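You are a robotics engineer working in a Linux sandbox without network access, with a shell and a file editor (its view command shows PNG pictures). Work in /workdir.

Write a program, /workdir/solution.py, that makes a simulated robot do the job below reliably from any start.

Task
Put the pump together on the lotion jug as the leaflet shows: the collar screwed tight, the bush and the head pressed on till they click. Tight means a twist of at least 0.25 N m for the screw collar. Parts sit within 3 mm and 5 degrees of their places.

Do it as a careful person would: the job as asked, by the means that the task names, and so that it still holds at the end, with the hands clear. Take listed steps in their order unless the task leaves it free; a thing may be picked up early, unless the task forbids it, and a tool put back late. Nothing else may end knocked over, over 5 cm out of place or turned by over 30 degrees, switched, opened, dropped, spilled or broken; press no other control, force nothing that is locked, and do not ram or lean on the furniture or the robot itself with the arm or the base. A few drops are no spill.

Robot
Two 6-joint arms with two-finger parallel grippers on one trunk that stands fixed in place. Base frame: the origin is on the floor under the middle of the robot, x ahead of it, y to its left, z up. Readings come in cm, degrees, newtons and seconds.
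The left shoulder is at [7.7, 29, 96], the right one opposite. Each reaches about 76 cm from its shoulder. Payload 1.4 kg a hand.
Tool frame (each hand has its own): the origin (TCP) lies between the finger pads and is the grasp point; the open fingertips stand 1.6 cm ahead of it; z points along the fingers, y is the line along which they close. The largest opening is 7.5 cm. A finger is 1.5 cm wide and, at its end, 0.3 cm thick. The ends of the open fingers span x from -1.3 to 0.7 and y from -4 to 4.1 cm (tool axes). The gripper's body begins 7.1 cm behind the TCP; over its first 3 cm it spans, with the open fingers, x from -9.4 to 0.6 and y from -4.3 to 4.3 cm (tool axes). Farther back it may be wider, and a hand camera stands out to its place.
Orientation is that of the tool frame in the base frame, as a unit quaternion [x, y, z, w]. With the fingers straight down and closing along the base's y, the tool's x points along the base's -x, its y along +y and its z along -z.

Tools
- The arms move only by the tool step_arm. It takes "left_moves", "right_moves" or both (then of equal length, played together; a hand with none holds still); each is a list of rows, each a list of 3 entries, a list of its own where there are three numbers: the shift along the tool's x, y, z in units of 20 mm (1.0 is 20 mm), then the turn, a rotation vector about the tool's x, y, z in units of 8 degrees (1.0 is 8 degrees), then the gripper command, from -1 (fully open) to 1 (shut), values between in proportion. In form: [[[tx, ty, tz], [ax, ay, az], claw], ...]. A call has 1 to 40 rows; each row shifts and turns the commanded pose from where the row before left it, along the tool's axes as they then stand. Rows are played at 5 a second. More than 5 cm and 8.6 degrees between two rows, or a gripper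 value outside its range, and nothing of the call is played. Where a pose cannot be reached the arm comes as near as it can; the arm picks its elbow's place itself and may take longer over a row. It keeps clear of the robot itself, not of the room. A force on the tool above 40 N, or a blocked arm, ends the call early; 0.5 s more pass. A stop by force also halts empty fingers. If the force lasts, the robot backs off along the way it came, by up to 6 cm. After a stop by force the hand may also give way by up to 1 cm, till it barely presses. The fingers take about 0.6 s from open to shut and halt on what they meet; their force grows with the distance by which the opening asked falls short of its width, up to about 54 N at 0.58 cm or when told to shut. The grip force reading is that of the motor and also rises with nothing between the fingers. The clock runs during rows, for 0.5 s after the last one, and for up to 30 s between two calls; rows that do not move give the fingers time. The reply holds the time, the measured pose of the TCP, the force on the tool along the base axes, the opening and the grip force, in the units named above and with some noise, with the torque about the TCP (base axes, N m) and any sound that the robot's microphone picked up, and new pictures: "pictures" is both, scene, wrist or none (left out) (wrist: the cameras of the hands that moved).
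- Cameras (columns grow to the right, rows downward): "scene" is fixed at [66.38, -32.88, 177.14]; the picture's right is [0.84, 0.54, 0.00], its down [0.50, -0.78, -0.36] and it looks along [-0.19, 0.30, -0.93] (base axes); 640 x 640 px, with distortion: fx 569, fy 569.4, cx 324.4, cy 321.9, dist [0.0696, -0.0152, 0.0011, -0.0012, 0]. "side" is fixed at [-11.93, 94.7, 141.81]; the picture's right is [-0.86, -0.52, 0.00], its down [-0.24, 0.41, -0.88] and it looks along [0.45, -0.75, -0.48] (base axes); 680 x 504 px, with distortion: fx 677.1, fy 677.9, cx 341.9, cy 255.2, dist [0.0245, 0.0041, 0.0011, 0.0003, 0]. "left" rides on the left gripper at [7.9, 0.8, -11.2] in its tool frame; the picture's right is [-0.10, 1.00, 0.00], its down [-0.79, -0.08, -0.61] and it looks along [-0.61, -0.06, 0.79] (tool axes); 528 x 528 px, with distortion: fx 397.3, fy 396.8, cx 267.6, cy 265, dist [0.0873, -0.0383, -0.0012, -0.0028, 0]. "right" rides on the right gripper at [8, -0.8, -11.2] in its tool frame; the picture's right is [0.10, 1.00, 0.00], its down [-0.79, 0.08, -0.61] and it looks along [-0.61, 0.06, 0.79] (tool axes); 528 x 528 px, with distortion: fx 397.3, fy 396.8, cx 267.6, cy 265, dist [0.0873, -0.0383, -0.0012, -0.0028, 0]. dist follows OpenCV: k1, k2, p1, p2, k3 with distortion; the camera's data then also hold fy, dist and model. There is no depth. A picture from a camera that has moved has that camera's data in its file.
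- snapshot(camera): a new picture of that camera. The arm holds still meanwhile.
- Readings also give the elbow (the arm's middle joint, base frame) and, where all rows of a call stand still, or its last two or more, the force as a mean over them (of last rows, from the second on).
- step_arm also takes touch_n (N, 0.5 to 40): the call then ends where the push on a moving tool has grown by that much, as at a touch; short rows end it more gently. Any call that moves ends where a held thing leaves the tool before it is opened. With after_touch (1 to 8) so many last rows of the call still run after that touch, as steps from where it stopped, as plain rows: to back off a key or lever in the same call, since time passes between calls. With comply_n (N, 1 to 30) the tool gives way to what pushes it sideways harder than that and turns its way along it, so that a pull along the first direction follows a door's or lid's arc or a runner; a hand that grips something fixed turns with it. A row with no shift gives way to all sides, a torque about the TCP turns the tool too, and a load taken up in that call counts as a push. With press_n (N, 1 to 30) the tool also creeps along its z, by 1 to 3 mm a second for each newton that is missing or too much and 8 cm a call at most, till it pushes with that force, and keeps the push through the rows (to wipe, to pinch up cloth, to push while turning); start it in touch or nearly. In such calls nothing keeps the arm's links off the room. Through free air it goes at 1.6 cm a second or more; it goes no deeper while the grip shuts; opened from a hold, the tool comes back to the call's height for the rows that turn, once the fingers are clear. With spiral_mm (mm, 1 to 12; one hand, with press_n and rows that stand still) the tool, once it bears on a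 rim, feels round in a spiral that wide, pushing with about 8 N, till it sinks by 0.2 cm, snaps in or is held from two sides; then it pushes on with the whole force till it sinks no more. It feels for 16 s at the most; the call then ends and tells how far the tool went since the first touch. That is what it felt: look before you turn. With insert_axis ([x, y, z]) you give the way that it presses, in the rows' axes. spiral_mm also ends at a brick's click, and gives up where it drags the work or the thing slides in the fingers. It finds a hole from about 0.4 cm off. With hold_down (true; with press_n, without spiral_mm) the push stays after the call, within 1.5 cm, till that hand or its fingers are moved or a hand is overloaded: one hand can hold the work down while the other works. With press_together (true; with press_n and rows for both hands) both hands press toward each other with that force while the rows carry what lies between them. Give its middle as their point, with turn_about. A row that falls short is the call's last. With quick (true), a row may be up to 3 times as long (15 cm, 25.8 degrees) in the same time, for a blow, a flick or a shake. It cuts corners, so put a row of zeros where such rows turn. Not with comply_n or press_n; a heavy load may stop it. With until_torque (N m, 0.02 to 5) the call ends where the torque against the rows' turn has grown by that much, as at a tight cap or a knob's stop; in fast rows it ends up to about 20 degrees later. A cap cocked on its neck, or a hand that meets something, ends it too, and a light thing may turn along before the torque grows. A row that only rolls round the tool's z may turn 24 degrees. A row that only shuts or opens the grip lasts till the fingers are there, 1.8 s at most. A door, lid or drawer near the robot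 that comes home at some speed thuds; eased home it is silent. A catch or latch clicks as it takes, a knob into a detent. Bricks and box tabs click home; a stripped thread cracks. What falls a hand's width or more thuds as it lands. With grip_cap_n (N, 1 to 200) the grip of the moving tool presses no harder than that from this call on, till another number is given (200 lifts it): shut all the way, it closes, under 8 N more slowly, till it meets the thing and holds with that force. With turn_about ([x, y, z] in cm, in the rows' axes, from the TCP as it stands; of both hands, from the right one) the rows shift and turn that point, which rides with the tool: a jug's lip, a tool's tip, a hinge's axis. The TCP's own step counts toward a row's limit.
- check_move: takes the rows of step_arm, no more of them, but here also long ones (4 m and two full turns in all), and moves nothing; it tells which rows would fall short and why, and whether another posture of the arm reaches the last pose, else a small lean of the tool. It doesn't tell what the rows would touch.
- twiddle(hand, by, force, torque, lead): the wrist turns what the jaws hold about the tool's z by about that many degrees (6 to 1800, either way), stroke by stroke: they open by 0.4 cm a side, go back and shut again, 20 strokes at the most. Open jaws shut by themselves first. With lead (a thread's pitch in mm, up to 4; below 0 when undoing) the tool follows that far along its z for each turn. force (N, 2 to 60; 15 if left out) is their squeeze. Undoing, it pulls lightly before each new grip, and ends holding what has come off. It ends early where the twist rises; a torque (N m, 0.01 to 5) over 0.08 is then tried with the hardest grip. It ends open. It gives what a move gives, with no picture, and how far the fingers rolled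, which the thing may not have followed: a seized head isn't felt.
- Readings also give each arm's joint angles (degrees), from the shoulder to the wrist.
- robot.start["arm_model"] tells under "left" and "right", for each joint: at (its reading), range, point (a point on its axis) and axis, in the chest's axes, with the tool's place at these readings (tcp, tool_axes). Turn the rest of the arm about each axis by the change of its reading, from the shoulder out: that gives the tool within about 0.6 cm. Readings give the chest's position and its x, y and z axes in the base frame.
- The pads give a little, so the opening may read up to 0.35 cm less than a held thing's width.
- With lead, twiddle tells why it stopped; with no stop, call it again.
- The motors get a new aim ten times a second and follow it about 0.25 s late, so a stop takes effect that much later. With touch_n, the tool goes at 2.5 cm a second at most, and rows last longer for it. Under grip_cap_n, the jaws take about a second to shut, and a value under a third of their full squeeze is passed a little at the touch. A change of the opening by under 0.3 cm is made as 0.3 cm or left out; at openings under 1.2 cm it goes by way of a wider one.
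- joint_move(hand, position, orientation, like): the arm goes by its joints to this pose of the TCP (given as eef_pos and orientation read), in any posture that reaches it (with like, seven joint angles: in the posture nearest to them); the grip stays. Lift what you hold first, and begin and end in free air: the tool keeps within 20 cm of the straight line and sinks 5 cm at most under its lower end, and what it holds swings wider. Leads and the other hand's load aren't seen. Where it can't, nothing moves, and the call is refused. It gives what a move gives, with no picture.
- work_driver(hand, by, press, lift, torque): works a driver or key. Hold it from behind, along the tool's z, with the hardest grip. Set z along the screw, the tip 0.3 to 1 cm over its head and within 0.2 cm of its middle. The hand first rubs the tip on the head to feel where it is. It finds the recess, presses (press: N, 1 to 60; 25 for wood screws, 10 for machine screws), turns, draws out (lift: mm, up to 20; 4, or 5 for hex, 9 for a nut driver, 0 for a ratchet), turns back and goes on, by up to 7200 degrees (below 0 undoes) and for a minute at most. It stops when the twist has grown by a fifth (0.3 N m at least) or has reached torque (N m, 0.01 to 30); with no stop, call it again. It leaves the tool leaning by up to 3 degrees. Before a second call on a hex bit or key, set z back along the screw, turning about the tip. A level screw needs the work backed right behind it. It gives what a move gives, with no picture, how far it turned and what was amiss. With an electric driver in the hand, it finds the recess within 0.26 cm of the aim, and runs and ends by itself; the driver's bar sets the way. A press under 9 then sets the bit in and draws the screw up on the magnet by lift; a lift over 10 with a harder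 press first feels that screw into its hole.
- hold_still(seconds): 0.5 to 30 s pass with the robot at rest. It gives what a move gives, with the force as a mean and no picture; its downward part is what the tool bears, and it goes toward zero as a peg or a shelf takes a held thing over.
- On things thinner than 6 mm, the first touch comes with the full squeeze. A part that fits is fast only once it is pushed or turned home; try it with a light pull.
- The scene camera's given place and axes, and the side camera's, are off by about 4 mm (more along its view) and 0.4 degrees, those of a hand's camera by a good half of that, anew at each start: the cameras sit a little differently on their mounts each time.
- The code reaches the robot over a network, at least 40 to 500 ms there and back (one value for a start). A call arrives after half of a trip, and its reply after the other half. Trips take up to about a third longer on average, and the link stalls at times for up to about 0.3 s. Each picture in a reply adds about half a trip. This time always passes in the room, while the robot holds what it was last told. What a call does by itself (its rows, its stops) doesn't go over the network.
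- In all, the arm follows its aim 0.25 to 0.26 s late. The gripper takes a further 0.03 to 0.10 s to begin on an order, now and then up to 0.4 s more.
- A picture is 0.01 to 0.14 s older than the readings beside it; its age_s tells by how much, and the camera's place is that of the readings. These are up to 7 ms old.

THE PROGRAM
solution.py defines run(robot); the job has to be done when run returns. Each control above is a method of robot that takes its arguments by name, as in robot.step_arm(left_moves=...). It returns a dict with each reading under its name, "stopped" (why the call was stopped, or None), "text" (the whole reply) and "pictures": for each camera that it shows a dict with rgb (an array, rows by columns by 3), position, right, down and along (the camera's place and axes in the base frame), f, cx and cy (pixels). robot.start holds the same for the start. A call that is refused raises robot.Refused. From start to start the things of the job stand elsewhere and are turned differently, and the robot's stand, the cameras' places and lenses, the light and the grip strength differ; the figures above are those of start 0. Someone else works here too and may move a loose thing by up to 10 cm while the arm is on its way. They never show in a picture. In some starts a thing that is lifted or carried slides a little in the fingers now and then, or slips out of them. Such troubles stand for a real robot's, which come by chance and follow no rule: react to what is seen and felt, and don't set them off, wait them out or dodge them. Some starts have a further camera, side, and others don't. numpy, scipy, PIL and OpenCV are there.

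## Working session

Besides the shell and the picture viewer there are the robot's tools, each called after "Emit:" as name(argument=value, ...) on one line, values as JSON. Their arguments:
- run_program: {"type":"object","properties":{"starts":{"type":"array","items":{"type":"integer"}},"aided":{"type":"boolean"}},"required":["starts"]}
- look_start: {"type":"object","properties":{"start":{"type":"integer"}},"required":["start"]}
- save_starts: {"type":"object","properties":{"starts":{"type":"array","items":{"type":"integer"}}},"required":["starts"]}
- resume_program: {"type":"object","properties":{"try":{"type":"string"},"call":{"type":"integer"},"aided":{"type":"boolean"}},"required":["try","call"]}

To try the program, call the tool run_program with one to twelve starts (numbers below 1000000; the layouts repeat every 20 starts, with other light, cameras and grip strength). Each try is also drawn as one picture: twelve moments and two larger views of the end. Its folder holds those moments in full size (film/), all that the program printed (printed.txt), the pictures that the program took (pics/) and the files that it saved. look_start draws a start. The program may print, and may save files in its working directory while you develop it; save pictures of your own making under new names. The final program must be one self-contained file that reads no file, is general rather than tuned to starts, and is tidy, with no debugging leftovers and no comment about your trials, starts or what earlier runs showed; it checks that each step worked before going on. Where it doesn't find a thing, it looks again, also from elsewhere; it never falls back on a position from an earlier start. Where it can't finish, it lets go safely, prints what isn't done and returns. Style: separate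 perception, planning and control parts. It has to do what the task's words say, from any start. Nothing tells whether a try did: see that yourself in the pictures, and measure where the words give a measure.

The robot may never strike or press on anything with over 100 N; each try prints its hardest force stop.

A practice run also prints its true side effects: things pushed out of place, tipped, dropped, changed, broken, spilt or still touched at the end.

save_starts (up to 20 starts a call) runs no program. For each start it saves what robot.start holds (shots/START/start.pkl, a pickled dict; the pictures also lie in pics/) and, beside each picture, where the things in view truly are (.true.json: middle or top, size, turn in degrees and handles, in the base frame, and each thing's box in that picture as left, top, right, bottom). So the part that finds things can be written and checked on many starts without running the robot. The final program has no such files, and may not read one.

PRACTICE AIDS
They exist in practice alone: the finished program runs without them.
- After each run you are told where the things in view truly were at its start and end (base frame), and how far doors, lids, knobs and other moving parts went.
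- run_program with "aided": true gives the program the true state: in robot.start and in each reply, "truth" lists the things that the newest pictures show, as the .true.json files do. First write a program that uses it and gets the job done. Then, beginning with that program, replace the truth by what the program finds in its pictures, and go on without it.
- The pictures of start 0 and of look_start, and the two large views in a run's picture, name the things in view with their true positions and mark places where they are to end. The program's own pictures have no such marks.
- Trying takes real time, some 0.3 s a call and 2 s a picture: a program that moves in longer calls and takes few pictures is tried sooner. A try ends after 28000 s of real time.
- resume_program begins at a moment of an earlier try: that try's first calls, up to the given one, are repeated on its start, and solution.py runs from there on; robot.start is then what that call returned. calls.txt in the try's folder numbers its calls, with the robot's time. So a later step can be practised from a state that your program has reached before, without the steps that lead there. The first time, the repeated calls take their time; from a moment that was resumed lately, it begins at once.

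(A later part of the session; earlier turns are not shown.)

View /workdir/pics/v.png

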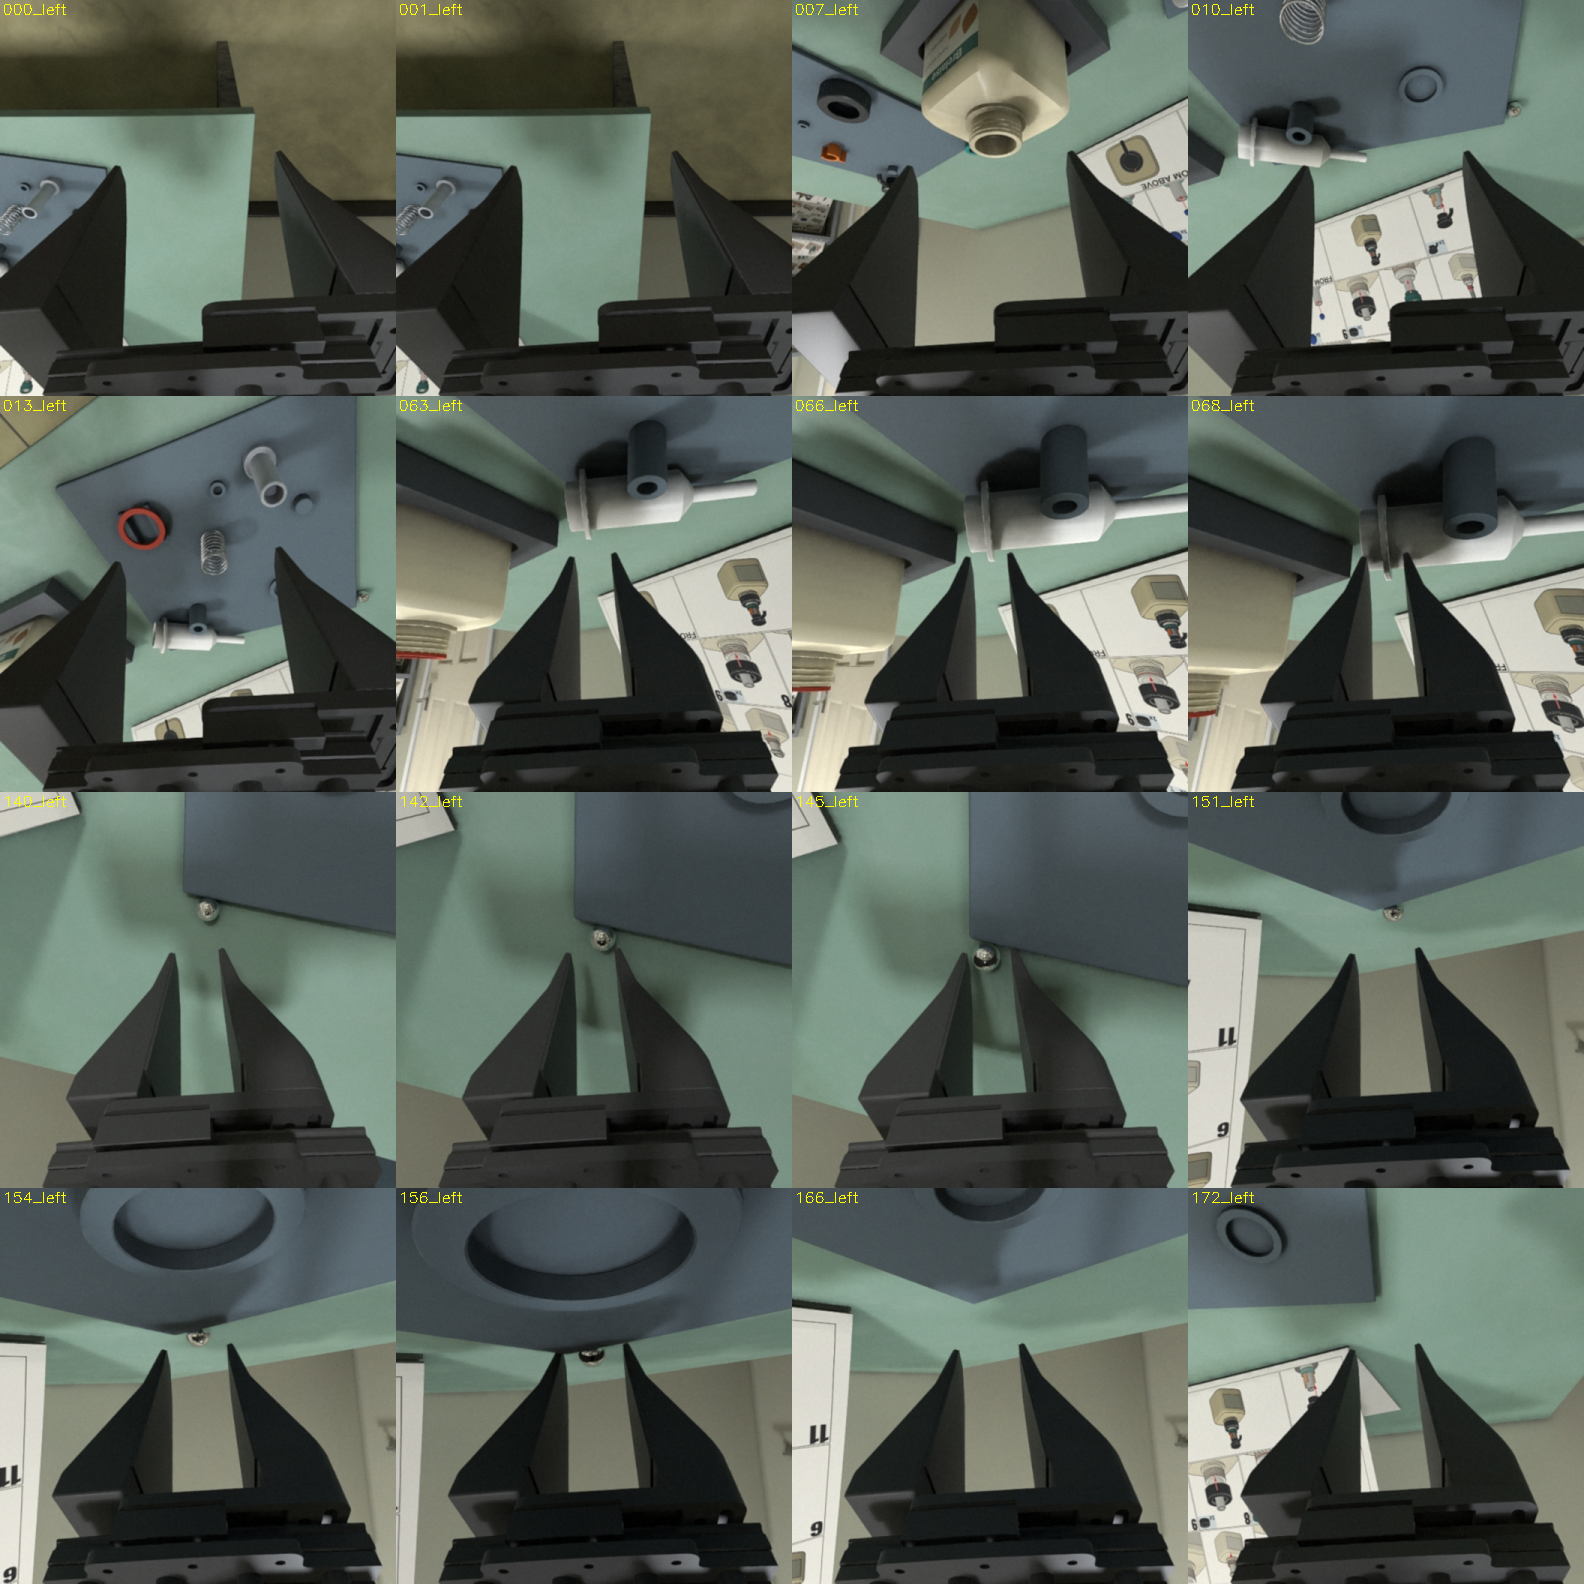

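```bash
cd /workdir; cat src/m_planner.py | head -330
```

```text
# ======================================================================================
# Planning: clearance, routes, grasps and viewpoints
# ======================================================================================

BITES = ((-0.2, 0.0), (-0.1, 0.45), (0.0, 0.85), (0.15, 1.15))       # x and z of the spot on the pads
BALL_BITES, WALL_BITES = BITES + ((0.35, 1.3),), BITES + ((0.27, 1.28), (0.4, 1.35))
STEEPEST_CANT = 0.85            # sine of the angle by which one finger may be above the other
APPROACH = 5.0                  # how far back along the fingers a reach begins
CRUISE = 9.5                    # height over the table at which the hands travel, above any loose part
DEAREST, DETOUR = 9.0, 1.5      # the highest cost of a transfer, and the cost of laying a part down between two
DROPS = (0.0, 0.3, 0.6, 1.0)    # heights from which a part may be let go where the fingers stand out under it
LEVERS = np.array([55, 55, 45, 25, 20, 12])     # how far the hand may be from each joint


def thinned(points, spacing):
    return points[np.unique(np.round(points / spacing), axis=0, return_index=True)[1]]


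def finger_points(shape):
    points = np.vstack([shape.corners, shape.edges[shape.creased, 0], shape.skin[:, 0]])
    near_tip = points[:, 2] > -1.5
    inner_face = shape.skin[(np.abs(shape.skin[:, 0, 1]) < 0.25) & (shape.skin[:, 0, 2] <= -1.5), 0]
    return np.vstack([shape.corners, thinned(points[near_tip], 0.45), thinned(points[~near_tip], 1.2),
                      thinned(inner_face, 0.7)])


FINGER_POINTS = [finger_points(finger(side, FINGERTIP)) for side in SIDES]
PALM_POINTS = thinned(np.vstack([PALM.edges[:, 0], PALM.skin[:, 0]]), 2.0)
CAMERA_POINTS = np.vstack([CAMERA_BODY.corners, CAMERA_BODY.edges[:, 0]])
PAD_CORNERS = np.array([(0.67, 0, FINGERTIP), (-0.41, 0, FINGERTIP), (-1.55, 0, 0.3), (-6.8, 0, -6.1)])
BODY_CORNERS = np.array([(x, y * side, z) for x, y, z in ((9.6, 0.8, -11.2), (-9.5, 5.6, -4.8)) for side in SIDES])


def pad_points(opening):
    return np.vstack([points + [0, side * opening / 2, 0] for points, side in zip(FINGER_POINTS, SIDES)])


def bulk(scene, hand, q, opening):
    """Balls, as rows of x, y, z and radius, that cover an arm as the robot does in keeping its arms apart."""
    tool, joints, _ = scene.arms[hand].chain.links(q)
    limbs = [(*point, 6.0) for a, b in zip(joints[1:3], joints[2:4]) for point in np.linspace(a, b, 5)[1:]]
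    half = opening / 2
    balls = np.array([(-0.3, half, 0, 1.6), (-2, half + 0.5, -3.2, 2.8), (-4.4, 2, -8, 5.8)])
    balls = np.vstack([balls, balls * [1, -1, 1, 1], (-4.4, 0, -14, 5), (*scene.mounts[hand][:3, 3], 3.5)])
    balls[:, :3] = apply(tool, balls[:, :3])
    return np.vstack([limbs, (*joints[4], 6.5), balls])


class Room:
    """What one hand has to keep clear of: the things, and the other arm as it is or as it is going to be."""

    def __init__(self, scene, hand, without=(), other_bulk=None):
        self.scene, self.hand, self.other_bulk = scene, hand, other_bulk
        if other_bulk is None:
            self.other_bulk = bulk(scene, other(hand), scene.arms[other(hand)].q, scene.openings[other(hand)])
        self.solids = [(solid, inv(pose), apply(pose, solid.centre))
                       for shape, pose in scene.solids([*without, scene.held_by(hand)]) for solid in shape.solids]
        self.body = np.vstack([PALM_POINTS, apply(scene.mounts[hand], CAMERA_POINTS)])

    def arm_gap(self, q):
        mine, others = bulk(self.scene, self.hand, q, self.scene.openings[self.hand]), self.other_bulk
        return float((np.linalg.norm(mine[:, None, :3] - others[:, :3], axis=2) - mine[:, 3:] - others[:, 3]).min())

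    def distance(self, points, enough=3.0):
        nearest = min(enough, points[:, 2].min() - TABLE)
        low, high = points.min(0), points.max(0)
        for solid, back, centre in self.solids:
            if np.linalg.norm(centre - np.clip(centre, low, high)) < solid.radius + nearest:
                near = points[np.sum((points - centre) ** 2, 1) < (solid.radius + max(nearest, 0)) ** 2]
                if len(near):
                    nearest = min(nearest, solid.distance(apply(back, near)).min())
        return float(nearest)

    def clearance(self, tools, opening, load=np.zeros((0, 3)), enough=3.0):
        """The least gap around the hand, and what it carries, at these poses of the tool."""
        front = np.vstack([pad_points(opening), load])
        for tool in np.reshape(tools, (-1, 4, 4)):
            enough = self.distance(apply(tool, front), enough)
            enough = self.distance(apply(tool, self.body), enough + 0.3) - 0.3
        return enough


def plan_route(scene, hand, goal):
    """Joint waypoints to the goal: straight if that is free, else with the arm lifted between."""
    arm, room, held = scene.arms[hand], Room(scene, hand), scene.held_by(hand)
    load = apply(scene.belief.poses[held], thinned(SHAPES[held].skin[:, 0], 0.9)) if held else np.zeros((0, 3))

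    @cache
    def waypoint(end, lift):
        q = (arm.q, goal)[end] + np.array([0, -1, 0, 0.7, 0, 0]) * lift * DEG
        return np.clip(q, arm.chain.limits[0] + 2 * DEG, arm.chain.limits[1] - 2 * DEG) if lift else q

    @cache
    def free(a, b):
        """The least gap on a straight way, which is looked at the more closely the tighter it gets."""
        start, end, share, least = waypoint(*a), waypoint(*b), 0.0, np.inf
        length = np.abs(end - start) @ LEVERS + 1e-6
        while True:
            q = start + min(share, 1) * (end - start)
            tool = arm.pose_at(q)
            height = apply(tool, np.vstack([load, FINGERTIP * UP]))[:, 2].min() - TABLE
            clearance = min(room.clearance(tool, scene.openings[hand], load), room.arm_gap(q))
            least = min(least, clearance, 2.0 + 0.25 * (height - CRUISE) if a[0] != b[0] else np.inf)
            if share >= 1:
                return least
            share += 1.5 * max(clearance, 0.8) / length

    ends = [free((end, 0), (end, 0)) for end in (0, 1)]
    best = (-np.inf, None)
    for first, last in sorted(product((0, 5, 11, 19, 30), repeat=2), key=lambda lifts: sum(lifts) + max(lifts)):
        stops = [(0, 0), (0, first), (1, last), (1, 0)]
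        wanted = [0.7 * ends[0], min(2.0, 0.7 * ends[0] + first, 0.7 * ends[1] + last), 0.7 * ends[1]]
        spare = min(free(a, b) - min(want, want / 0.7) for a, b, want in zip(stops, stops[1:], wanted))
        if spare > best[0]:
            best = (spare, [waypoint(*stop) for stop in dict.fromkeys(stops)][1:])
        if spare > -0.02:
            break
    return best[1]


@dataclass
class Hold:
    """A way to hold a part: the tool in the part's frame, short of the part's own symmetry."""
    tool: np.ndarray
    width: float
    cost: float
    makeshift: bool = False


@cache
def holds(name):
    part, found = PARTS[name], []
    if part.form == "ball":
        return [Hold(frame([-x, 0, -z]), part.grips[0][1], 0.1 * z + 4 * max(x - 0.15, 0)) for x, z in BALL_BITES]
    arounds = range(-180, 180, 15) if part.form == "keyed" else [0]
    bites, slack = (WALL_BITES, 0.55) if part.wall else (BITES, 0.3)
    options = product(enumerate(part.grips), arounds, range(-150, 151, 10), bites, {part.wall, -part.wall})
    for (rank, (height, width)), around, lean, (x, z), y in options:
        tool = frame([0, 0, height]) @ pointing(around * DEG, lean * DEG) @ frame([-x, y, -z])
        risk = max(min(abs(around), 180 - abs(around)) - part.sway, 0) / 15
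        if (risk <= 1 and part.shape.distance(apply(tool, pad_points(width + slack))).min() > 0.06
                and PALM.distance(apply(inv(tool), part.shape.corners)).min() > 0.3):
            cost = 0.4 * rank + 0.4 * z + 3.5 * max(x - 0.15, 0) + 0.3 * abs(np.sin(around * DEG)) + 1.2 * risk
            found.append(Hold(tool, width, cost))
    for side, around in product(SIDES, range(10)) if part.flange else ():
        height, radius, thickness = part.flange
        tool = spin(around * DEG) @ frame([0, 0, height]) @ spin(side * np.pi / 2, (1, 0, 0))
        found.append(Hold(backed(tool, FINGERTIP + radius), thickness, 1.8))
    return found


def makeshift_holds(name, pose):
    """Holds round the middle of a part from all sides.

    The wider a hold, the more the part has to turn in settling; the shallower, the sooner it is squeezed out.
    """
    shape, found = SHAPES[name], []
    for azimuth, lean, x, z in product(range(0, 360, 15), range(-50, 61, 10), (-0.2, 0.2, 0.6), (0, 0.4, 0.8, 1.15)):
        tool = frame(shape.centre, pose[:3, :3].T) @ pointing(azimuth * DEG, lean * DEG) @ frame([-x, 0, -z])
        across = apply(inv(tool), shape.corners)[:, 1]
        if (width := np.ptp(across)) < WIDEST - 1.5:
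            found.append((tool @ frame([0, across.min() + width / 2, 0]), width, 1.0 + 2.5 * z ** 2 + x ** 2))
    narrowest = min(width for _, width, _ in found)
    return [Hold(tool, width, cost + 3 * min(width - narrowest, 1.5), makeshift=True) for tool, width, cost in found]


@cache
def symmetries(name):
    """The changes of a part's frame that leave it the same."""
    part, azimuths = PARTS[name], np.arange(0, 360, 10) * DEG
    if part.form == "ball":
        return np.array([spin(azimuth) @ spin(cant * DEG, (1, 0, 0)) @ pointing(0, lean * DEG)
                         for azimuth, cant, lean in product(azimuths, (0, 18, -18, 30, -30), range(0, 61, 10))])
    same = [spin(azimuth) for azimuth in azimuths] if part.form == "round" else [np.eye(4)]
    return np.array(same + [FLIP @ T for T in same if part.reversible])


def like(name, pose, reference):
    """Of the poses that leave a part the same, the one nearest to the reference."""
    part = PARTS[name]
    if part.form == "ball":
        return frame(pose[:3, 3], reference[:3, :3])
    if part.reversible and pose[:3, 2] @ reference[:3, 2] < 0:
        pose = pose @ FLIP
    if part.form == "round":
        return frame(pose[:3, 3], rot_between(reference[:3, 2], pose[:3, 2]) @ reference[:3, :3])
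    return pose


def difference(name, pose, reference):
    """How far a part is from a reference pose, in cm and in degrees."""
    step = gap(like(name, pose, reference), reference)
    return size(step[:3]), size(step[3:]) / DEG


def lifted(tools, height):
    return frame([0, 0, height]) @ tools


def backed(tools, distance):
    return tools @ frame([0, 0, -distance])


def lowest(name, pose):
    return apply(pose, SHAPES[name].corners)[:, 2].min()


def posture_cost(arm, tools, others):
    """How awkward the tool's poses are for the arm, given the other poses that go with each."""
    q, room = arm.solve(tools)
    for poses in others:
        room = np.minimum(room, arm.solve(poses)[1])
    cost = sum(weight * np.maximum(1 - room / (ample * DEG), 0) ** 2 for weight, ample in ((1.4, 14), (0.8, 30)))
    cost += 0.15 * q[..., 5] ** 2 + 0.5 * (q[..., 4] - np.pi / 2) ** 2 + 8.0 * tools[..., 2, 1] ** 2
    return np.where((room > 1.5 * DEG) & (np.abs(tools[..., 2, 1]) < STEEPEST_CANT), cost, np.inf)


def mishap_cost(scene, hand, tools):
    """The cost of trying much the same poses as have gone wrong before."""
    cost = np.zeros(len(tools))
    for failed in (tool for each, tool in scene.mishaps if each == hand):
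        nearby = np.linalg.norm(tools[:, :3, 3] - failed[:3, 3], axis=1) < 5
        cost += nearby * (0.2 + 0.7 * np.exp(-2 * np.sum((tools - failed)[:, :3, :3] ** 2, (1, 2))))
    return cost


def tightness_cost(clearance, wanted):
    return 1.5 * max(1 - clearance / wanted, 0) ** 2 + 12 * max(0.08 - clearance, 0)


@dataclass
class Stance:
    """Where the tool is as the fingers shut or open, and how wide they are to be when open."""
    tool: np.ndarray
    opening: float
    cost: float
    height: float = 0.0


class Site:
    """A place where a hand is to take or leave a part. Each hold has a rough cost there, until it is rated closely."""

    def __init__(self, scene, hand, name, pose, ways, heights=(0.0,)):
        self.scene, self.hand, self.name, self.pose, self.holds, self.heights = scene, hand, name, pose, ways, heights
        self.frames = (frame(pose[:3, 3]) if PARTS[name].form == "ball" else pose) @ symmetries(name)
        tools = self.frames[None] @ np.array([hold.tool for hold in ways])[:, None]
        likely = (tools[..., 2, 2] < 0.15) & (np.abs(tools[..., 2, 1]) < STEEPEST_CANT) & self.off_floor(tools)
        self.rough, tools = np.full(likely.shape, np.inf), tools[likely]
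        self.rough[likely] = self.rate_roughly(scene.arms[hand], tools) + mishap_cost(scene, hand, tools)
        self.costs, self.stances = self.rough.min(1), {}

    @cached_property
    def room(self):
        return Room(self.scene, self.hand, [self.name])

    def off_floor(self, tools):
        """Which of the poses keep the hand from digging into what is under the part."""
        rows, widths = tools[..., 2, :], np.array([[hold.width] for hold in self.holds])
        depth = [np.min(rows @ np.c_[corners, np.ones(len(corners))].T, -1) for corners in (PAD_CORNERS, BODY_CORNERS)]
        fingers = depth[0] - np.abs(rows[..., 1]) * (widths / 2 + 0.4)
        return np.minimum(fingers + 0.3 - self.scene.support(self.pose[:3, 3]), depth[1] - TABLE) > -self.heights[-1]

    def rate(self, index):
        """Finds the best stance for a hold."""
        best = Stance(None, 0, np.inf)
        for k in np.argsort(self.rough[index]):
            if self.rough[index, k] >= best.cost:
                break
            stance = self.rate_closely(self.frames[k] @ self.holds[index].tool, self.holds[index])
            stance.cost += self.rough[index, k]
            best = min(best, stance, key=lambda each: each.cost)
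        self.stances[index], self.costs[index] = best, best.cost


class OnTable(Site):
    def rate_roughly(self, arm, tools):
        return posture_cost(arm, tools, [lifted(tools, 2.5), backed(tools, APPROACH)]) + 1.2 * (1 + tools[:, 2, 2])

    def rate_closely(self, tool, hold):
        stances = []
        for height, (slack, cost) in product(self.heights, ((1.5, 0.0), (0.8, 0.5))):
            pose, opening = lifted(tool, height), min(hold.width + slack, WIDEST)
            clearance = self.room.clearance([pose, backed(pose, 1.5), backed(pose, APPROACH)], opening, enough=0.5)
            clearance = min(clearance, self.room.clearance(pose, hold.width, enough=0.5))
            cost += 3 * height + tightness_cost(clearance, 0.45) + 4 * np.clip(0.22 - clearance, 0, 0.12)
            stances.append(Stance(tool, opening, cost, height))
            if clearance > 0.25:
                break
        return min(stances, key=lambda stance: stance.cost)


class OnJug(Site):
    def __init__(self, scene, hand, name, ways):
        super().__init__(scene, hand, name, seat_pose(scene, name), ways, PARTS[name].let_go)

    def rate_roughly(self, arm, tools):
        low = lifted(tools, self.heights[0])
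        high = entry_pose(self.scene, self.name, clear_height(self.scene, self.name)) @ inv(self.pose) @ tools
        cost = posture_cost(arm, low, [high, backed(low, APPROACH)])
        crossing = np.maximum(SIDES[HANDS.index(self.hand)] * tools[:, 1, 2], 0)
        seen_end_on = unit(tools[:, :3, :3] @ self.scene.mounts[self.hand][:3, 3])[:, 2] > np.cos(29 * DEG)
        part, lean = PARTS[self.name], np.arccos(-tools[:, 2, 2])
        if part.form == "keyed":        # these need a push, and a level wrist gives way to that
            cost += 6 * np.maximum(lean - 50 * DEG, 0)
        return cost + 1.5 * (lean - 20 * DEG) ** 2 + 12 * crossing ** 2 + part.end_on * seen_end_on

    def rate_closely(self, tool, hold):
        stances, opening = [], min(hold.width + 1.0, WIDEST)
        for rank, height in enumerate(self.heights):
            pose = lifted(tool, height)
            clearance = min(self.room.clearance(pose, width, enough=0.3) for width in (hold.width, opening))
            stances.append(Stance(tool, opening, 0.25 * rank + tightness_cost(clearance, 0.25), height))
            if clearance > 0.2:
                break
        return min(stances, key=lambda stance: stance.cost)


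class InHand:
    """Stands in for the site of a part that is held already."""

    def __init__(self, scene, hand, name):
        pose = scene.belief.poses[name]
        tool = frame(-pose[:3, 3]) if PARTS[name].form == "ball" else inv(pose)
        self.holds = [Hold(tool, scene.openings[hand] + 0.1, 0.0)]
        self.costs, self.stances = np.zeros(1), {0: Stance(None, 0, 0.0)}


@dataclass
class Transfer:
    """A hand's way with a part from one site to the next. The cost is that of all the way to the jug."""
```

```bash
cd /workdir; cat src/m_planner.py | tail -n +331; cat src/b_parts.py
```

```text
    hand: str = None
    hold: Hold = None
    take: Stance = None
    leave: Stance = None
    target: Site = None
    cost: float = np.inf


def likely_chain(legs):
    """The cost of the chain of transfers that seems cheapest, and for each leg its hand, hold, start and end."""
    onward = [(0.0, [])] * max(len(ends) for _, ends in legs[-1].values())
    for leg in reversed(legs):
        options = []
        for hand, (starts, ends) in leg.items():
            leaving = np.array([end.costs + cost for end, (cost, _) in zip(ends, onward)])
            holding = [hold.cost for hold in starts[0].holds]
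            costs = np.array([start.costs for start in starts]) + leaving.min(0) + holding
            ways = costs.argmin(1)
            options.append([(costs[k, way], [(hand, way, starts[k], ends[end]), *onward[end][1]])
                            for k, (way, end) in enumerate(zip(ways, leaving[:, ways].argmin(0)))])
        onward = [min(each, key=lambda option: option[0]) for each in zip(*options)]
    return onward[0]


def plan_chain(legs, detour, limit):
    """The first transfer of the cheapest chain, if that costs less than the limit.

    Each leg gives, for each hand that may do it, the sites where it may start and those where it may end.
    """
    while True:
        cost, chain = likely_chain(legs)
        cost += detour * (len(legs) - 1)
        if cost >= limit:
            return Transfer()
        unrated = [(site, way) for _, way, *sites in chain for site in sites if way not in site.stances]
        if not unrated:
            hand, way, start, end = chain[0]
            return Transfer(hand, start.holds[way], start.stances[way], end.stances[way], end, cost)
        for site, way in unrated:
            site.rate(way)


def cheapest(options):
    return min(options, key=lambda option: option.cost)


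def top_of(scene, name):
    return apply(scene.pose(name), [0, 0, SHAPES[name].corners[:, 2].max()])


def mouth(scene, name):
    """The middle of the top of the thing that centres a part."""
    return top_of(scene, PARTS[name].onto)


def seat_pose(scene, name):
    """Where a part is to end: upright over the neck, its front toward the label."""
    pose = scene.pose("jug") @ frame([0, 0, PARTS[name].seat]) @ spin(np.pi)
    pose[:2, 3] = mouth(scene, name)[:2]
    return pose


def entry_pose(scene, name, height):
    """Where a part is to be on its way down: over its seat, and in line with the stem if that has come to lean."""
    pose, middle, onto = lifted(seat_pose(scene, name), height), mouth(scene, name), scene.pose(PARTS[name].onto)
    return frame(middle, rot_between(UP, onto[:3, 2])) @ frame(-middle) @ pose if tilt(onto) > 3.5 * DEG else pose


def height_over_seat(scene, name):
    return scene.pose(name)[2, 3] - seat_pose(scene, name)[2, 3]


def miss(scene, name):
    """The level shift that brings a part's axis into the middle of the mouth that it has to pass."""
    pose, middle = like(name, scene.pose(name), np.eye(4)), mouth(scene, name)
    return middle - pose[:3, 3] - pose[:3, 2] * (middle[2] - pose[2, 3]) / pose[2, 2]


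def clear_height(scene, name):
    """How high over its seat a part has to be, to pass over all that is fitted."""
    top = max(apply(scene.pose(each), SHAPES[each].corners)[:, 2].max() for each in scene.assembly() if each != name)
    return max(top - lowest(name, seat_pose(scene, name)) + 1.5, PARTS[name].let_go[-1] + 1.0)


def free_spots(scene, name):
    """For each hand, a level spot with room all round and within easy reach."""
    grid = table_grid((scene.front_edge() + 9, 62), (-46, 46), 1.0).reshape(-1, 3)
    grid[:, 2] = scene.support(grid)
    room = np.full(len(grid), SHAPES[name].radius + 3.5)
    for thing in scene.things([name]):
        local = apply(inv(scene.pose(thing)), grid + [0, 0, 0.3])
        if thing in BOARDS:
            room = np.minimum(room, 2.0 + np.abs(np.abs(local[:, :2]).max(1) - 12.75))
        room = np.min([room] + [solid.distance(local) for solid in SHAPES[thing].solids[thing in BOARDS:]], axis=0)
    return [grid[np.argmax(room - 0.1 * np.linalg.norm(grid[:, :2] - [38, 20 * side], axis=1))] for side in SIDES]


def spare_places(scene, name):
    """The poses in which a part can be laid down for a while."""
    others, rails = scene.solids([name]), [apply(scene.pose(BOARDS[0]), RAILS)] * (name == "gasket")
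    for spot, rest in product(free_spots(scene, name) + rails, list(resting_poses(name))):
        points = apply(frame(spot) @ rest, SHAPES[name].corners) + [0, 0, 0.35]
        steady = np.ptp(points[:, 2]) < 8
        if steady and all(shape.distance(apply(inv(place), points)).min() > 0.3 for shape, place in others):
            yield frame(spot) @ rest


def stood_at(name, pose, spot):
    """A part turned as in the pose, with its origin over a spot and its lowest point at the spot's height."""
    pose = frame(spot, pose[:3, :3])
    return lifted(pose, spot[2] - lowest(name, pose))


def askew(name, place, pose):
    """A resting pose, tipped toward the way in which the part is turned now, no farther than it can rock back from."""
    turn = rot_vector(rot_between(pose[2, :3], place[2, :3]))
    tipped = place @ frame(R=rot(turn / max(1, size(turn) / (30 * DEG))))
    return stood_at(name, tipped, [*place[:2, 3], lowest(name, place)])


class Logistics:
    """The ways of a part to the jug: straight there, or by way of one or two places on the table."""

    def __init__(self, scene, name, detour):
        self.scene, self.name, self.detour = scene, name, detour

    def sources(self, ways):
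        scene, name = self.scene, self.name
        if holder := scene.belief.parents[name]:
            return {holder: InHand(scene, holder, name)}
        return {hand: OnTable(scene, hand, name, scene.pose(name), ways) for hand in HANDS}

    def makeshift_sources(self):
        """As sources, with the likeliest makeshift holds."""
        pose, sources = self.scene.pose(self.name), {}
        for hand, site in self.sources(makeshift_holds(self.name, pose)).items():
            order = np.argsort(site.costs + [hold.cost for hold in site.holds])
            likeliest = order[:np.clip(np.isfinite(site.costs).sum(), 1, 400)]
            sources[hand] = OnTable(self.scene, hand, self.name, pose, [site.holds[k] for k in likeliest])
        return sources

    @cached_property
    def places(self):
        return list(spare_places(self.scene, self.name))

    @cached_property
    def stops(self):
        scene, name = self.scene, self.name
        return {hand: [OnTable(scene, hand, name, pose, holds(name)) for pose in self.places] for hand in HANDS}

    def landings(self):
        """The places as they are, and for a part that is tilted or upside down, as it can be left to rock into them."""
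        name, pose = self.name, self.scene.pose(self.name)
        yield self.places
        if PARTS[name].form == "keyed" and 6 * DEG < tilt(pose) < 33 * DEG:
            yield [place if tilt(place) > DEG else askew(name, place, pose) for place in self.places]
        elif PARTS[name].form == "keyed" and tilt(pose) > 150 * DEG:
            yield [askew(name, place, pose) for place in self.places]

    def direct(self, sources, limit=DEAREST):
        leg = {hand: ([source], [OnJug(self.scene, hand, self.name, source.holds)]) for hand, source in sources.items()}
        return plan_chain([leg], self.detour, limit)

    def relay(self, sources, best):
        """A way by the table if there is one that is cheaper than the best so far, else that."""
        scene, name, stops = self.scene, self.name, self.stops
        between = {hand: (stops[hand], stops[hand]) for hand in HANDS}
        last = {hand: (stops[hand], [OnJug(scene, hand, name, holds(name))]) for hand in HANDS}
        for places in filter(None, self.landings()):
            first = {hand: ([source], [OnTable(scene, hand, name, pose, source.holds, DROPS) for pose in places])
                     for hand, source in sources.items()}
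            for legs in ([first, last], [first, between, last]):
                limit = min(best.cost, len(legs) * (DEAREST + self.detour))
                best = cheapest([best, plan_chain(legs, self.detour, limit)])
        return best

    def anyhow(self, sources):
        """A way to put a held part down much as it hangs in the hand, to settle as it will."""
        (hand, source), scene, name, sites = *sources.items(), self.scene, self.name, []
        for spot, lean in product(free_spots(scene, name), (0, 15, 30, 45)):
            tool = pointing(heading(spot - scene.arms[hand].chain.base), lean * DEG)
            pose = stood_at(name, tool @ scene.belief.poses[name], spot)
            sites.append(OnTable(scene, hand, name, pose, source.holds, DROPS))
        return plan_chain([{hand: ([source], sites)}], self.detour, np.inf)


def plan_move(scene, name, direct=True, relays=0):
    """The next transfer of a part: onto the jug if that is easy enough, else to a better place on the table.

    The more relays there have been, the less is a further one worth.
    """
    ways = Logistics(scene, name, DETOUR * (1 + relays))
    sources = ways.sources(holds(name))
    best = ways.direct(sources) if direct else Transfer()
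    if best.cost > 4.0:
        best = ways.relay(sources, best)
    if not scene.is_loose(name):
        return best if best.hand else ways.anyhow(sources)
    if best.hand is None:
        best = ways.direct(sources, 2 * DEAREST)
    if PARTS[name].form != "ball" and (best.hand is None or best.take.cost > 6.0):
        best = ways.relay(ways.makeshift_sources(), best)
    return best


def plan_reach(scene, name, point, spot, opening, sweep=0.0):
    """The hand, and the turn of its tool, that best brings a spot of the tool to a point over the jug.

    The tool has to be able to turn clockwise by the sweep from there.
    """
    best = (np.inf, None, None)
    for hand in HANDS:
        arm, room = scene.arms[hand], Room(scene, hand, [name])
        ahead = heading(point - arm.chain.base) + sweep / 2
        options = np.array(list(product(np.arange(-40, 41, 10), np.arange(10, 51, 5)))) * DEG
        tools = np.array([[frame(point) @ pointing(ahead + turn - part * sweep, lean) @ frame(-np.array(spot))
                           for part in (0, 0.5, 1)] for turn, lean in options])
        costs = posture_cost(arm, tools, [backed(tools, APPROACH)]).max(1) + 3 * options[:, 1] ** 2
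        for index in np.argsort(costs):
            if costs[index] < best[0]:
                cost = costs[index] + tightness_cost(room.clearance(tools[index], opening, enough=0.6), 0.6)
                best = (cost, hand, tools[index, 0, :3, :3]) if cost < best[0] else best
    return best[1:]


def plan_view(scene, hand, point, distance, lean=25, swing=0, other_bulk=None):
    """Joint angles from which the hand's camera has the point in the free part of its picture.

    The hand comes from its shoulder's side, swung round by so many degrees.
    """
    arm, room = scene.arms[hand], Room(scene, hand, other_bulk=other_bulk)
    azimuth = heading(point - arm.chain.base) + swing * DEG
    options = product(range(-90, 91, 10), range(-5, 61, 5), (1, 1.15, 1.35, 1.7, 2.2))
    options = np.array(list(options)) * [DEG, DEG, distance]
    spot = scene.mounts[hand][:3, :3] @ unit([0, -0.3, 1])
    tools = np.array([frame(point) @ pointing(azimuth + turn, slant) @ frame(-scene.mounts[hand][:3, 3] - far * spot)
                      for turn, slant, far in options])
    costs = (posture_cost(arm, tools, []) + 3 * options[:, 0] ** 2 + 3 * (options[:, 1] - lean * DEG) ** 2
             + 2 * (options[:, 2] / distance - 1))
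    for index in np.argsort(costs)[:np.isfinite(costs).sum()]:
        q = arm.solve(tools[index])[0]
        if room.arm_gap(q) > 1.8 and room.clearance(tools[index], scene.openings[hand]) > 2.0:
            return q
    return None
# ======================================================================================
# Geometry: the pump's parts, the things around them, and the hand
# ======================================================================================

TABLE = 74.0
BOARD_THICKNESS = 0.8
NECK_HEIGHT = 12.6


def tube(inner, outer, height, x=0.0, y=0.0):
    return Lathe([(inner, 0), (outer, 0), (outer, height), (inner, height)], frame([x, y, 0]))


def rounded_square(half, corner, z):
    t = np.linspace(0, np.pi / 2, 7)
    arc = half - corner + corner * np.column_stack([np.cos(t), np.sin(t)])
    return [(sx * x, sy * y, z) for x, y in arc for sx in (1, -1) for sy in (1, -1)]


def board(*fixtures):
    return Shape([box((-12.75, 12.75), (-12.75, 12.75), (-BOARD_THICKNESS, 0)), *fixtures], 0.2, 1.0)


BOARDS = ("left board", "right board")
RAILS = (-7.0, -7.0, 0.8)       # the spot on the left board where two rails hold the gasket up for the fingers
FURNITURE = {
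    "holder": Shape([box((-7.48, 7.48), (-7.48, 7.48), (0, 3))], 0.2, 1.0),
    "left board": board(tube(0.53, 1.05, 3.4, 6, -6), tube(1.4, 1.88, 0.47, 6, 5), tube(0, 0.79, 1.1, -4, 8),
                        tube(0.39, 0.7, 0.6, -8, 1), box((-9.2, -4.8), (-8.56, -8.04), (0, 0.8)),
                        box((-9.2, -4.8), (-5.96, -5.44), (0, 0.8))),
    "right board": board(tube(0, 0.84, 1.1, 7, -5.5), tube(0.32, 0.64, 0.6, -8, -0.5)),
    "leaflet": Shape([Hull([(x, y, z) for x, z in ((-9.65, 0), (9.65, 0), (3.8, 26.5)) for y in (-21, 21)])], 0.4, 3.0),
    "jug": Shape([Lathe([(1.73, -2.5), (2.13, -2.5), (2.13, -2.29), (2.6, -2.29), (2.6, -1.93), (2.13, -1.93),
                         (2.13, 0), (1.73, 0)]),
                  Hull(rounded_square(5.18, 2.25, -11.5) + rounded_square(5.18, 2.25, -4.0)
                       + rounded_square(5.06, 2.25, -3.1) + rounded_square(2.8, 2.7, -2.4))], 0.12, 0.6),
}


# Ranges of tint: the logarithms of red over green, of blue over green, and of brightness.
PAINTS = {
    "red": ((0.3, 1.3), (-0.28, 0.05), (-1.6, 0.3)),
    "orange": ((0.2, 1.0), (-1.5, -0.3), (-1.8, 0.4)),
    "blue": ((-0.9, -0.08), (0.22, 1.1), (-2.2, 0.2)),
    "teal": ((-1.3, -0.3), (-0.16, 0.12), (-2.0, 0.2)),
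    "white": ((-0.03, 0.08), (-0.09, 0.04), (-0.5, 1.0)),
    "grey": ((-0.035, 0.06), (-0.06, 0.04), (-1.1, 0.25)),
    "steel": ((-0.045, 0.1), (-0.12, 0.03), (-1.2, 0.8)),
    "black": ((-0.05, 0.08), (-0.07, 0.05), (-3.0, -0.65)),
}
TABLE_COLOUR, BOARD_COLOUR = np.array([0.86, 1.0, 0.91]), np.array([0.61, 0.68, 0.73])
UPRIGHT, UPSIDE_DOWN, LYING = (0, 0, -1), (0, 0, 1), (1, 0, 0)
FLIP = spin(np.pi, (1, 0, 0))


@dataclass(frozen=True)
class Part:
    """A part in its own frame: z is up once it is fitted, and x is its front, if it has one."""
    shape: Shape
    paint: str
    rests: tuple                # the directions that can point down while it lies loose
    onto: str                   # the thing that centres it
    seat: float                 # height of its origin above the jug's rim, once fitted
    meets: float                # height above its seat at which it meets what is fitted already
    let_go: tuple               # heights above its seat at which the fingers may let go, the best first
    grips: tuple                # (height, width) where the pads may take it, the best first
    safe: float = None          # height above its seat from which it can only slide home, where it has to be lowered
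    form: str = "round"         # "round", "ball", or "keyed" where its front has to face the label
    reversible: bool = False    # either end may be up
    squeeze: float = 30.0       # N
    waits: float = 0.0          # height above its seat at which it rests until it is pressed or screwed home
    wall: float = 0.0           # where it is to be taken by its wall: how far that is from its axis
    play: float = 0.09          # how far off the axis it may come down
    aim: float = -0.03          # how far outward it is aimed: an arm that meets something gives way outward
    pressed_at: float = None    # where it is to be pressed home: the opening between the fingertips that press
    flange: tuple = ()          # (height, radius down to which the fingertips may reach, thickness)
    sunk: bool = False          # it is out of sight once fitted
    end_on: float = 1.5         # the cost of fitting it with the holding hand's camera right above it
    sway: float = 180.0         # how far round from its front or back the fingers are safe to come, in degrees


PARTS = {
    "gasket": Part(
        Shape([Lathe([(1.69, -0.15), (2.2, -0.15), (2.2, 0.15), (1.69, 0.15)])], 0.08, 0.2),
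        paint="red", rests=(UPRIGHT,), reversible=True,
        onto="jug", seat=0.15, meets=0.0, let_go=(0.4, 0.55, 0.7), play=0.13,
        grips=((0.0, 0.6),), squeeze=12.0, wall=1.9),
    "barrel": Part(
        Shape([Lathe([(0, -6.06), (0.43, -6.06), (0.545, -5.945), (0.545, -2.09), (1.595, -1.145), (1.595, 4.785),
                      (2.225, 4.785), (2.225, 5.035), (1.595, 5.035), (1.595, 6.06), (1.44, 6.06), (1.337, 5.955),
                      (1.337, -0.9), (0, -2.0)])]),
        paint="white", rests=((1, 0, -0.1), UPRIGHT, UPSIDE_DOWN),
        onto="jug", seat=-4.45, meets=6.05, safe=5.6, let_go=(2.8, 3.4, 4.0, 4.6), play=0.12, aim=-0.13,
        grips=((3.2, 3.2), (2.0, 3.2), (0.5, 3.2), (-4.0, 1.08)), flange=(4.9, 1.77, 0.3)),
    "steel ball": Part(
        Shape([sphere(0.7)], 0.06, 0.15),
        paint="steel", rests=(UPRIGHT,), form="ball",
        onto="barrel", seat=-5.4, meets=7.0, let_go=(7.9, 8.2), play=0.2, sunk=True,
        grips=((0.0, 1.4),), squeeze=12.0, end_on=4.0),
    "spring": Part(
        Shape([Coil(1.18, 4.32, 0.16, 8.93, 0.75)]),
        paint="steel", rests=(UPRIGHT, LYING), reversible=True,
        onto="barrel", seat=-3.2, meets=7.05, safe=6.3, let_go=(4.8, 5.3, 5.8), play=0.11, sunk=True,
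        grips=((1.2, 2.5),), squeeze=12.0, end_on=4.0),
    "piston": Part(
        Shape([Lathe([(0, -3.505), (1.11, -3.505), (1.29, -3.325), (1.29, -2.38), (1.18, -2.27), (0.89, -2.27),
                      (0.89, 3.505), (0.62, 3.505), (0.62, 1.5), (0, 1.5)])]),
        paint="grey", rests=(UPRIGHT, (1, 0, 0.07), UPSIDE_DOWN),
        onto="barrel", seat=2.5, meets=2.6, safe=1.8, let_go=(0.2, 0.7),
        grips=((1.6, 1.8), (0.4, 1.8))),
    "bush": Part(
        Shape([Lathe([(0.948, -0.905), (1.213, -0.905), (1.288, -0.83), (1.288, -0.078), (1.587, -0.078),
                      (1.587, 0.805), (1.487, 0.905), (0.948, 0.905)])], 0.08, 0.2),
        paint="teal", rests=(UPRIGHT, UPSIDE_DOWN, (1, 0, -0.39), LYING),
        onto="piston", seat=1.67, meets=5.3, safe=4.3, let_go=(0.7, 1.2, 2.0), waits=0.17, pressed_at=2.15,
        grips=((0.42, 3.2),)),
    "collar": Part(
        Shape([Lathe([(2.3, -1.13), (2.7, -1.13), (2.7, 1.005), (2.575, 1.13), (1.665, 1.13), (1.665, 0.86),
                      (2.3, 0.86)])]),
        paint="black", rests=(UPRIGHT, UPSIDE_DOWN, LYING),
        onto="barrel", seat=-0.25, meets=2.0, safe=1.5, let_go=(1.0,), play=0.11, waits=0.95,
        grips=((0.1, 5.4),)),
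    "blue ball": Part(
        Shape([sphere(0.6)], 0.06, 0.15),
        paint="blue", rests=(UPRIGHT,), form="ball",
        onto="piston", seat=5.2, meets=0.8, let_go=(1.4, 1.55, 1.7), play=0.13,
        grips=((0.0, 1.2),), squeeze=12.0),
    "clip": Part(
        Shape([Lathe([(0.965, -0.96), (1.276, -0.96), (1.276, 0.96), (0.965, 0.96)], slot=0.814),
               box((-2.36, -1.1), (-0.137, 0.137), (-0.92, 0.92))], 0.08, 0.2),
        paint="orange", rests=(UPRIGHT, (-0.49, 0.87, 0), (-0.49, -0.87, 0), (1, 0, 0)), form="keyed",
        onto="piston", seat=3.55, meets=3.45, safe=2.5, let_go=(0.15, 0.6), aim=0.03,
        grips=((0.2, 2.56),), sway=30.0),
    "head": Part(
        Shape([Lathe([(0.93, -1.4), (1.285, -1.4), (1.285, 0.285), (1.885, 0.285), (1.885, 1.175), (1.79, 1.26),
                      (1.6, 1.346), (1.32, 1.43), (0.94, 1.505), (0.47, 1.558), (0, 1.575), (0, 0.1), (0.93, 0.1)]),
               rod(0.437, (1.5, 0, 0.81), (4.66, 0, 0.685)), rod(0.437, (4.553, 0, 0.747), (5.205, 0, -0.29))]),
        paint="black", rests=(UPRIGHT, (0.07, 0, 1), (0.23, 0.91, -0.35), (0.23, -0.91, -0.35)), form="keyed",
        onto="piston", seat=6.07, meets=1.35, safe=1.15, let_go=(0.0,), waits=0.6, pressed_at=0.0,
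        grips=((0.75, 3.76), (-0.65, 2.56)), end_on=4.0),
}
PISTON_FOOT = (0, 0, -2.9)      # the point about which the piston can lean, until the bush is on
SHAPES = {**FURNITURE, **{name: part.shape for name, part in PARTS.items()}}
PAINTED = {"leaflet": "white", **{name: part.paint for name, part in PARTS.items()}}


def finger(side, length):
    """One finger in the tool's frame, with its pad in the plane y = 0."""
    tip = [*product((0.67, -0.41), (0, 0.27), [length]), (-1.55, 0.01, 0.3)]
    middle = [(0.67, 0.03, -1), (0.57, 0.77, -1), (-2.5, 0.03, -1), (-1.9, 0.6, -1)]
    root = [(0.67, 0.33, -6.1), (0.7, 2.32, -5.1), (0.7, 2.32, -6.1), (-6.8, 0.33, -6.1), (-4.5, 2.2, -6.1)]
    return Shape([Hull(np.array(points) * [1, side, 1]) for points in (tip + middle, middle + root)], 0.1, 0.35)


SIDES = (1, -1)
WIDEST, FINGERTIP = 7.5, 1.6
FINGERS = [finger(side, FINGERTIP - 0.14) for side in SIDES]      # as they show: the very tips are rounded off
PALM = Shape([box((-9.5, 0.75), (-5.6, 5.6), (-10.0, -6.6)), box((-9.5, -3.5), (-5.6, 5.6), (-6.7, -4.8)),
              rod(3.6, (-4.4, 0, -10), (-4.4, 0, -23))], 1.0, 1.5)
CAMERA_BODY = Shape([box((-1.6, 1.6), (-1.6, 1.6), (-3.4, -0.1))], 1.0, 1.0)
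LIMB = Shape([rod(4.2, (0, 0, -2), (0, 0, 28))], 2.0, 3.0)
```

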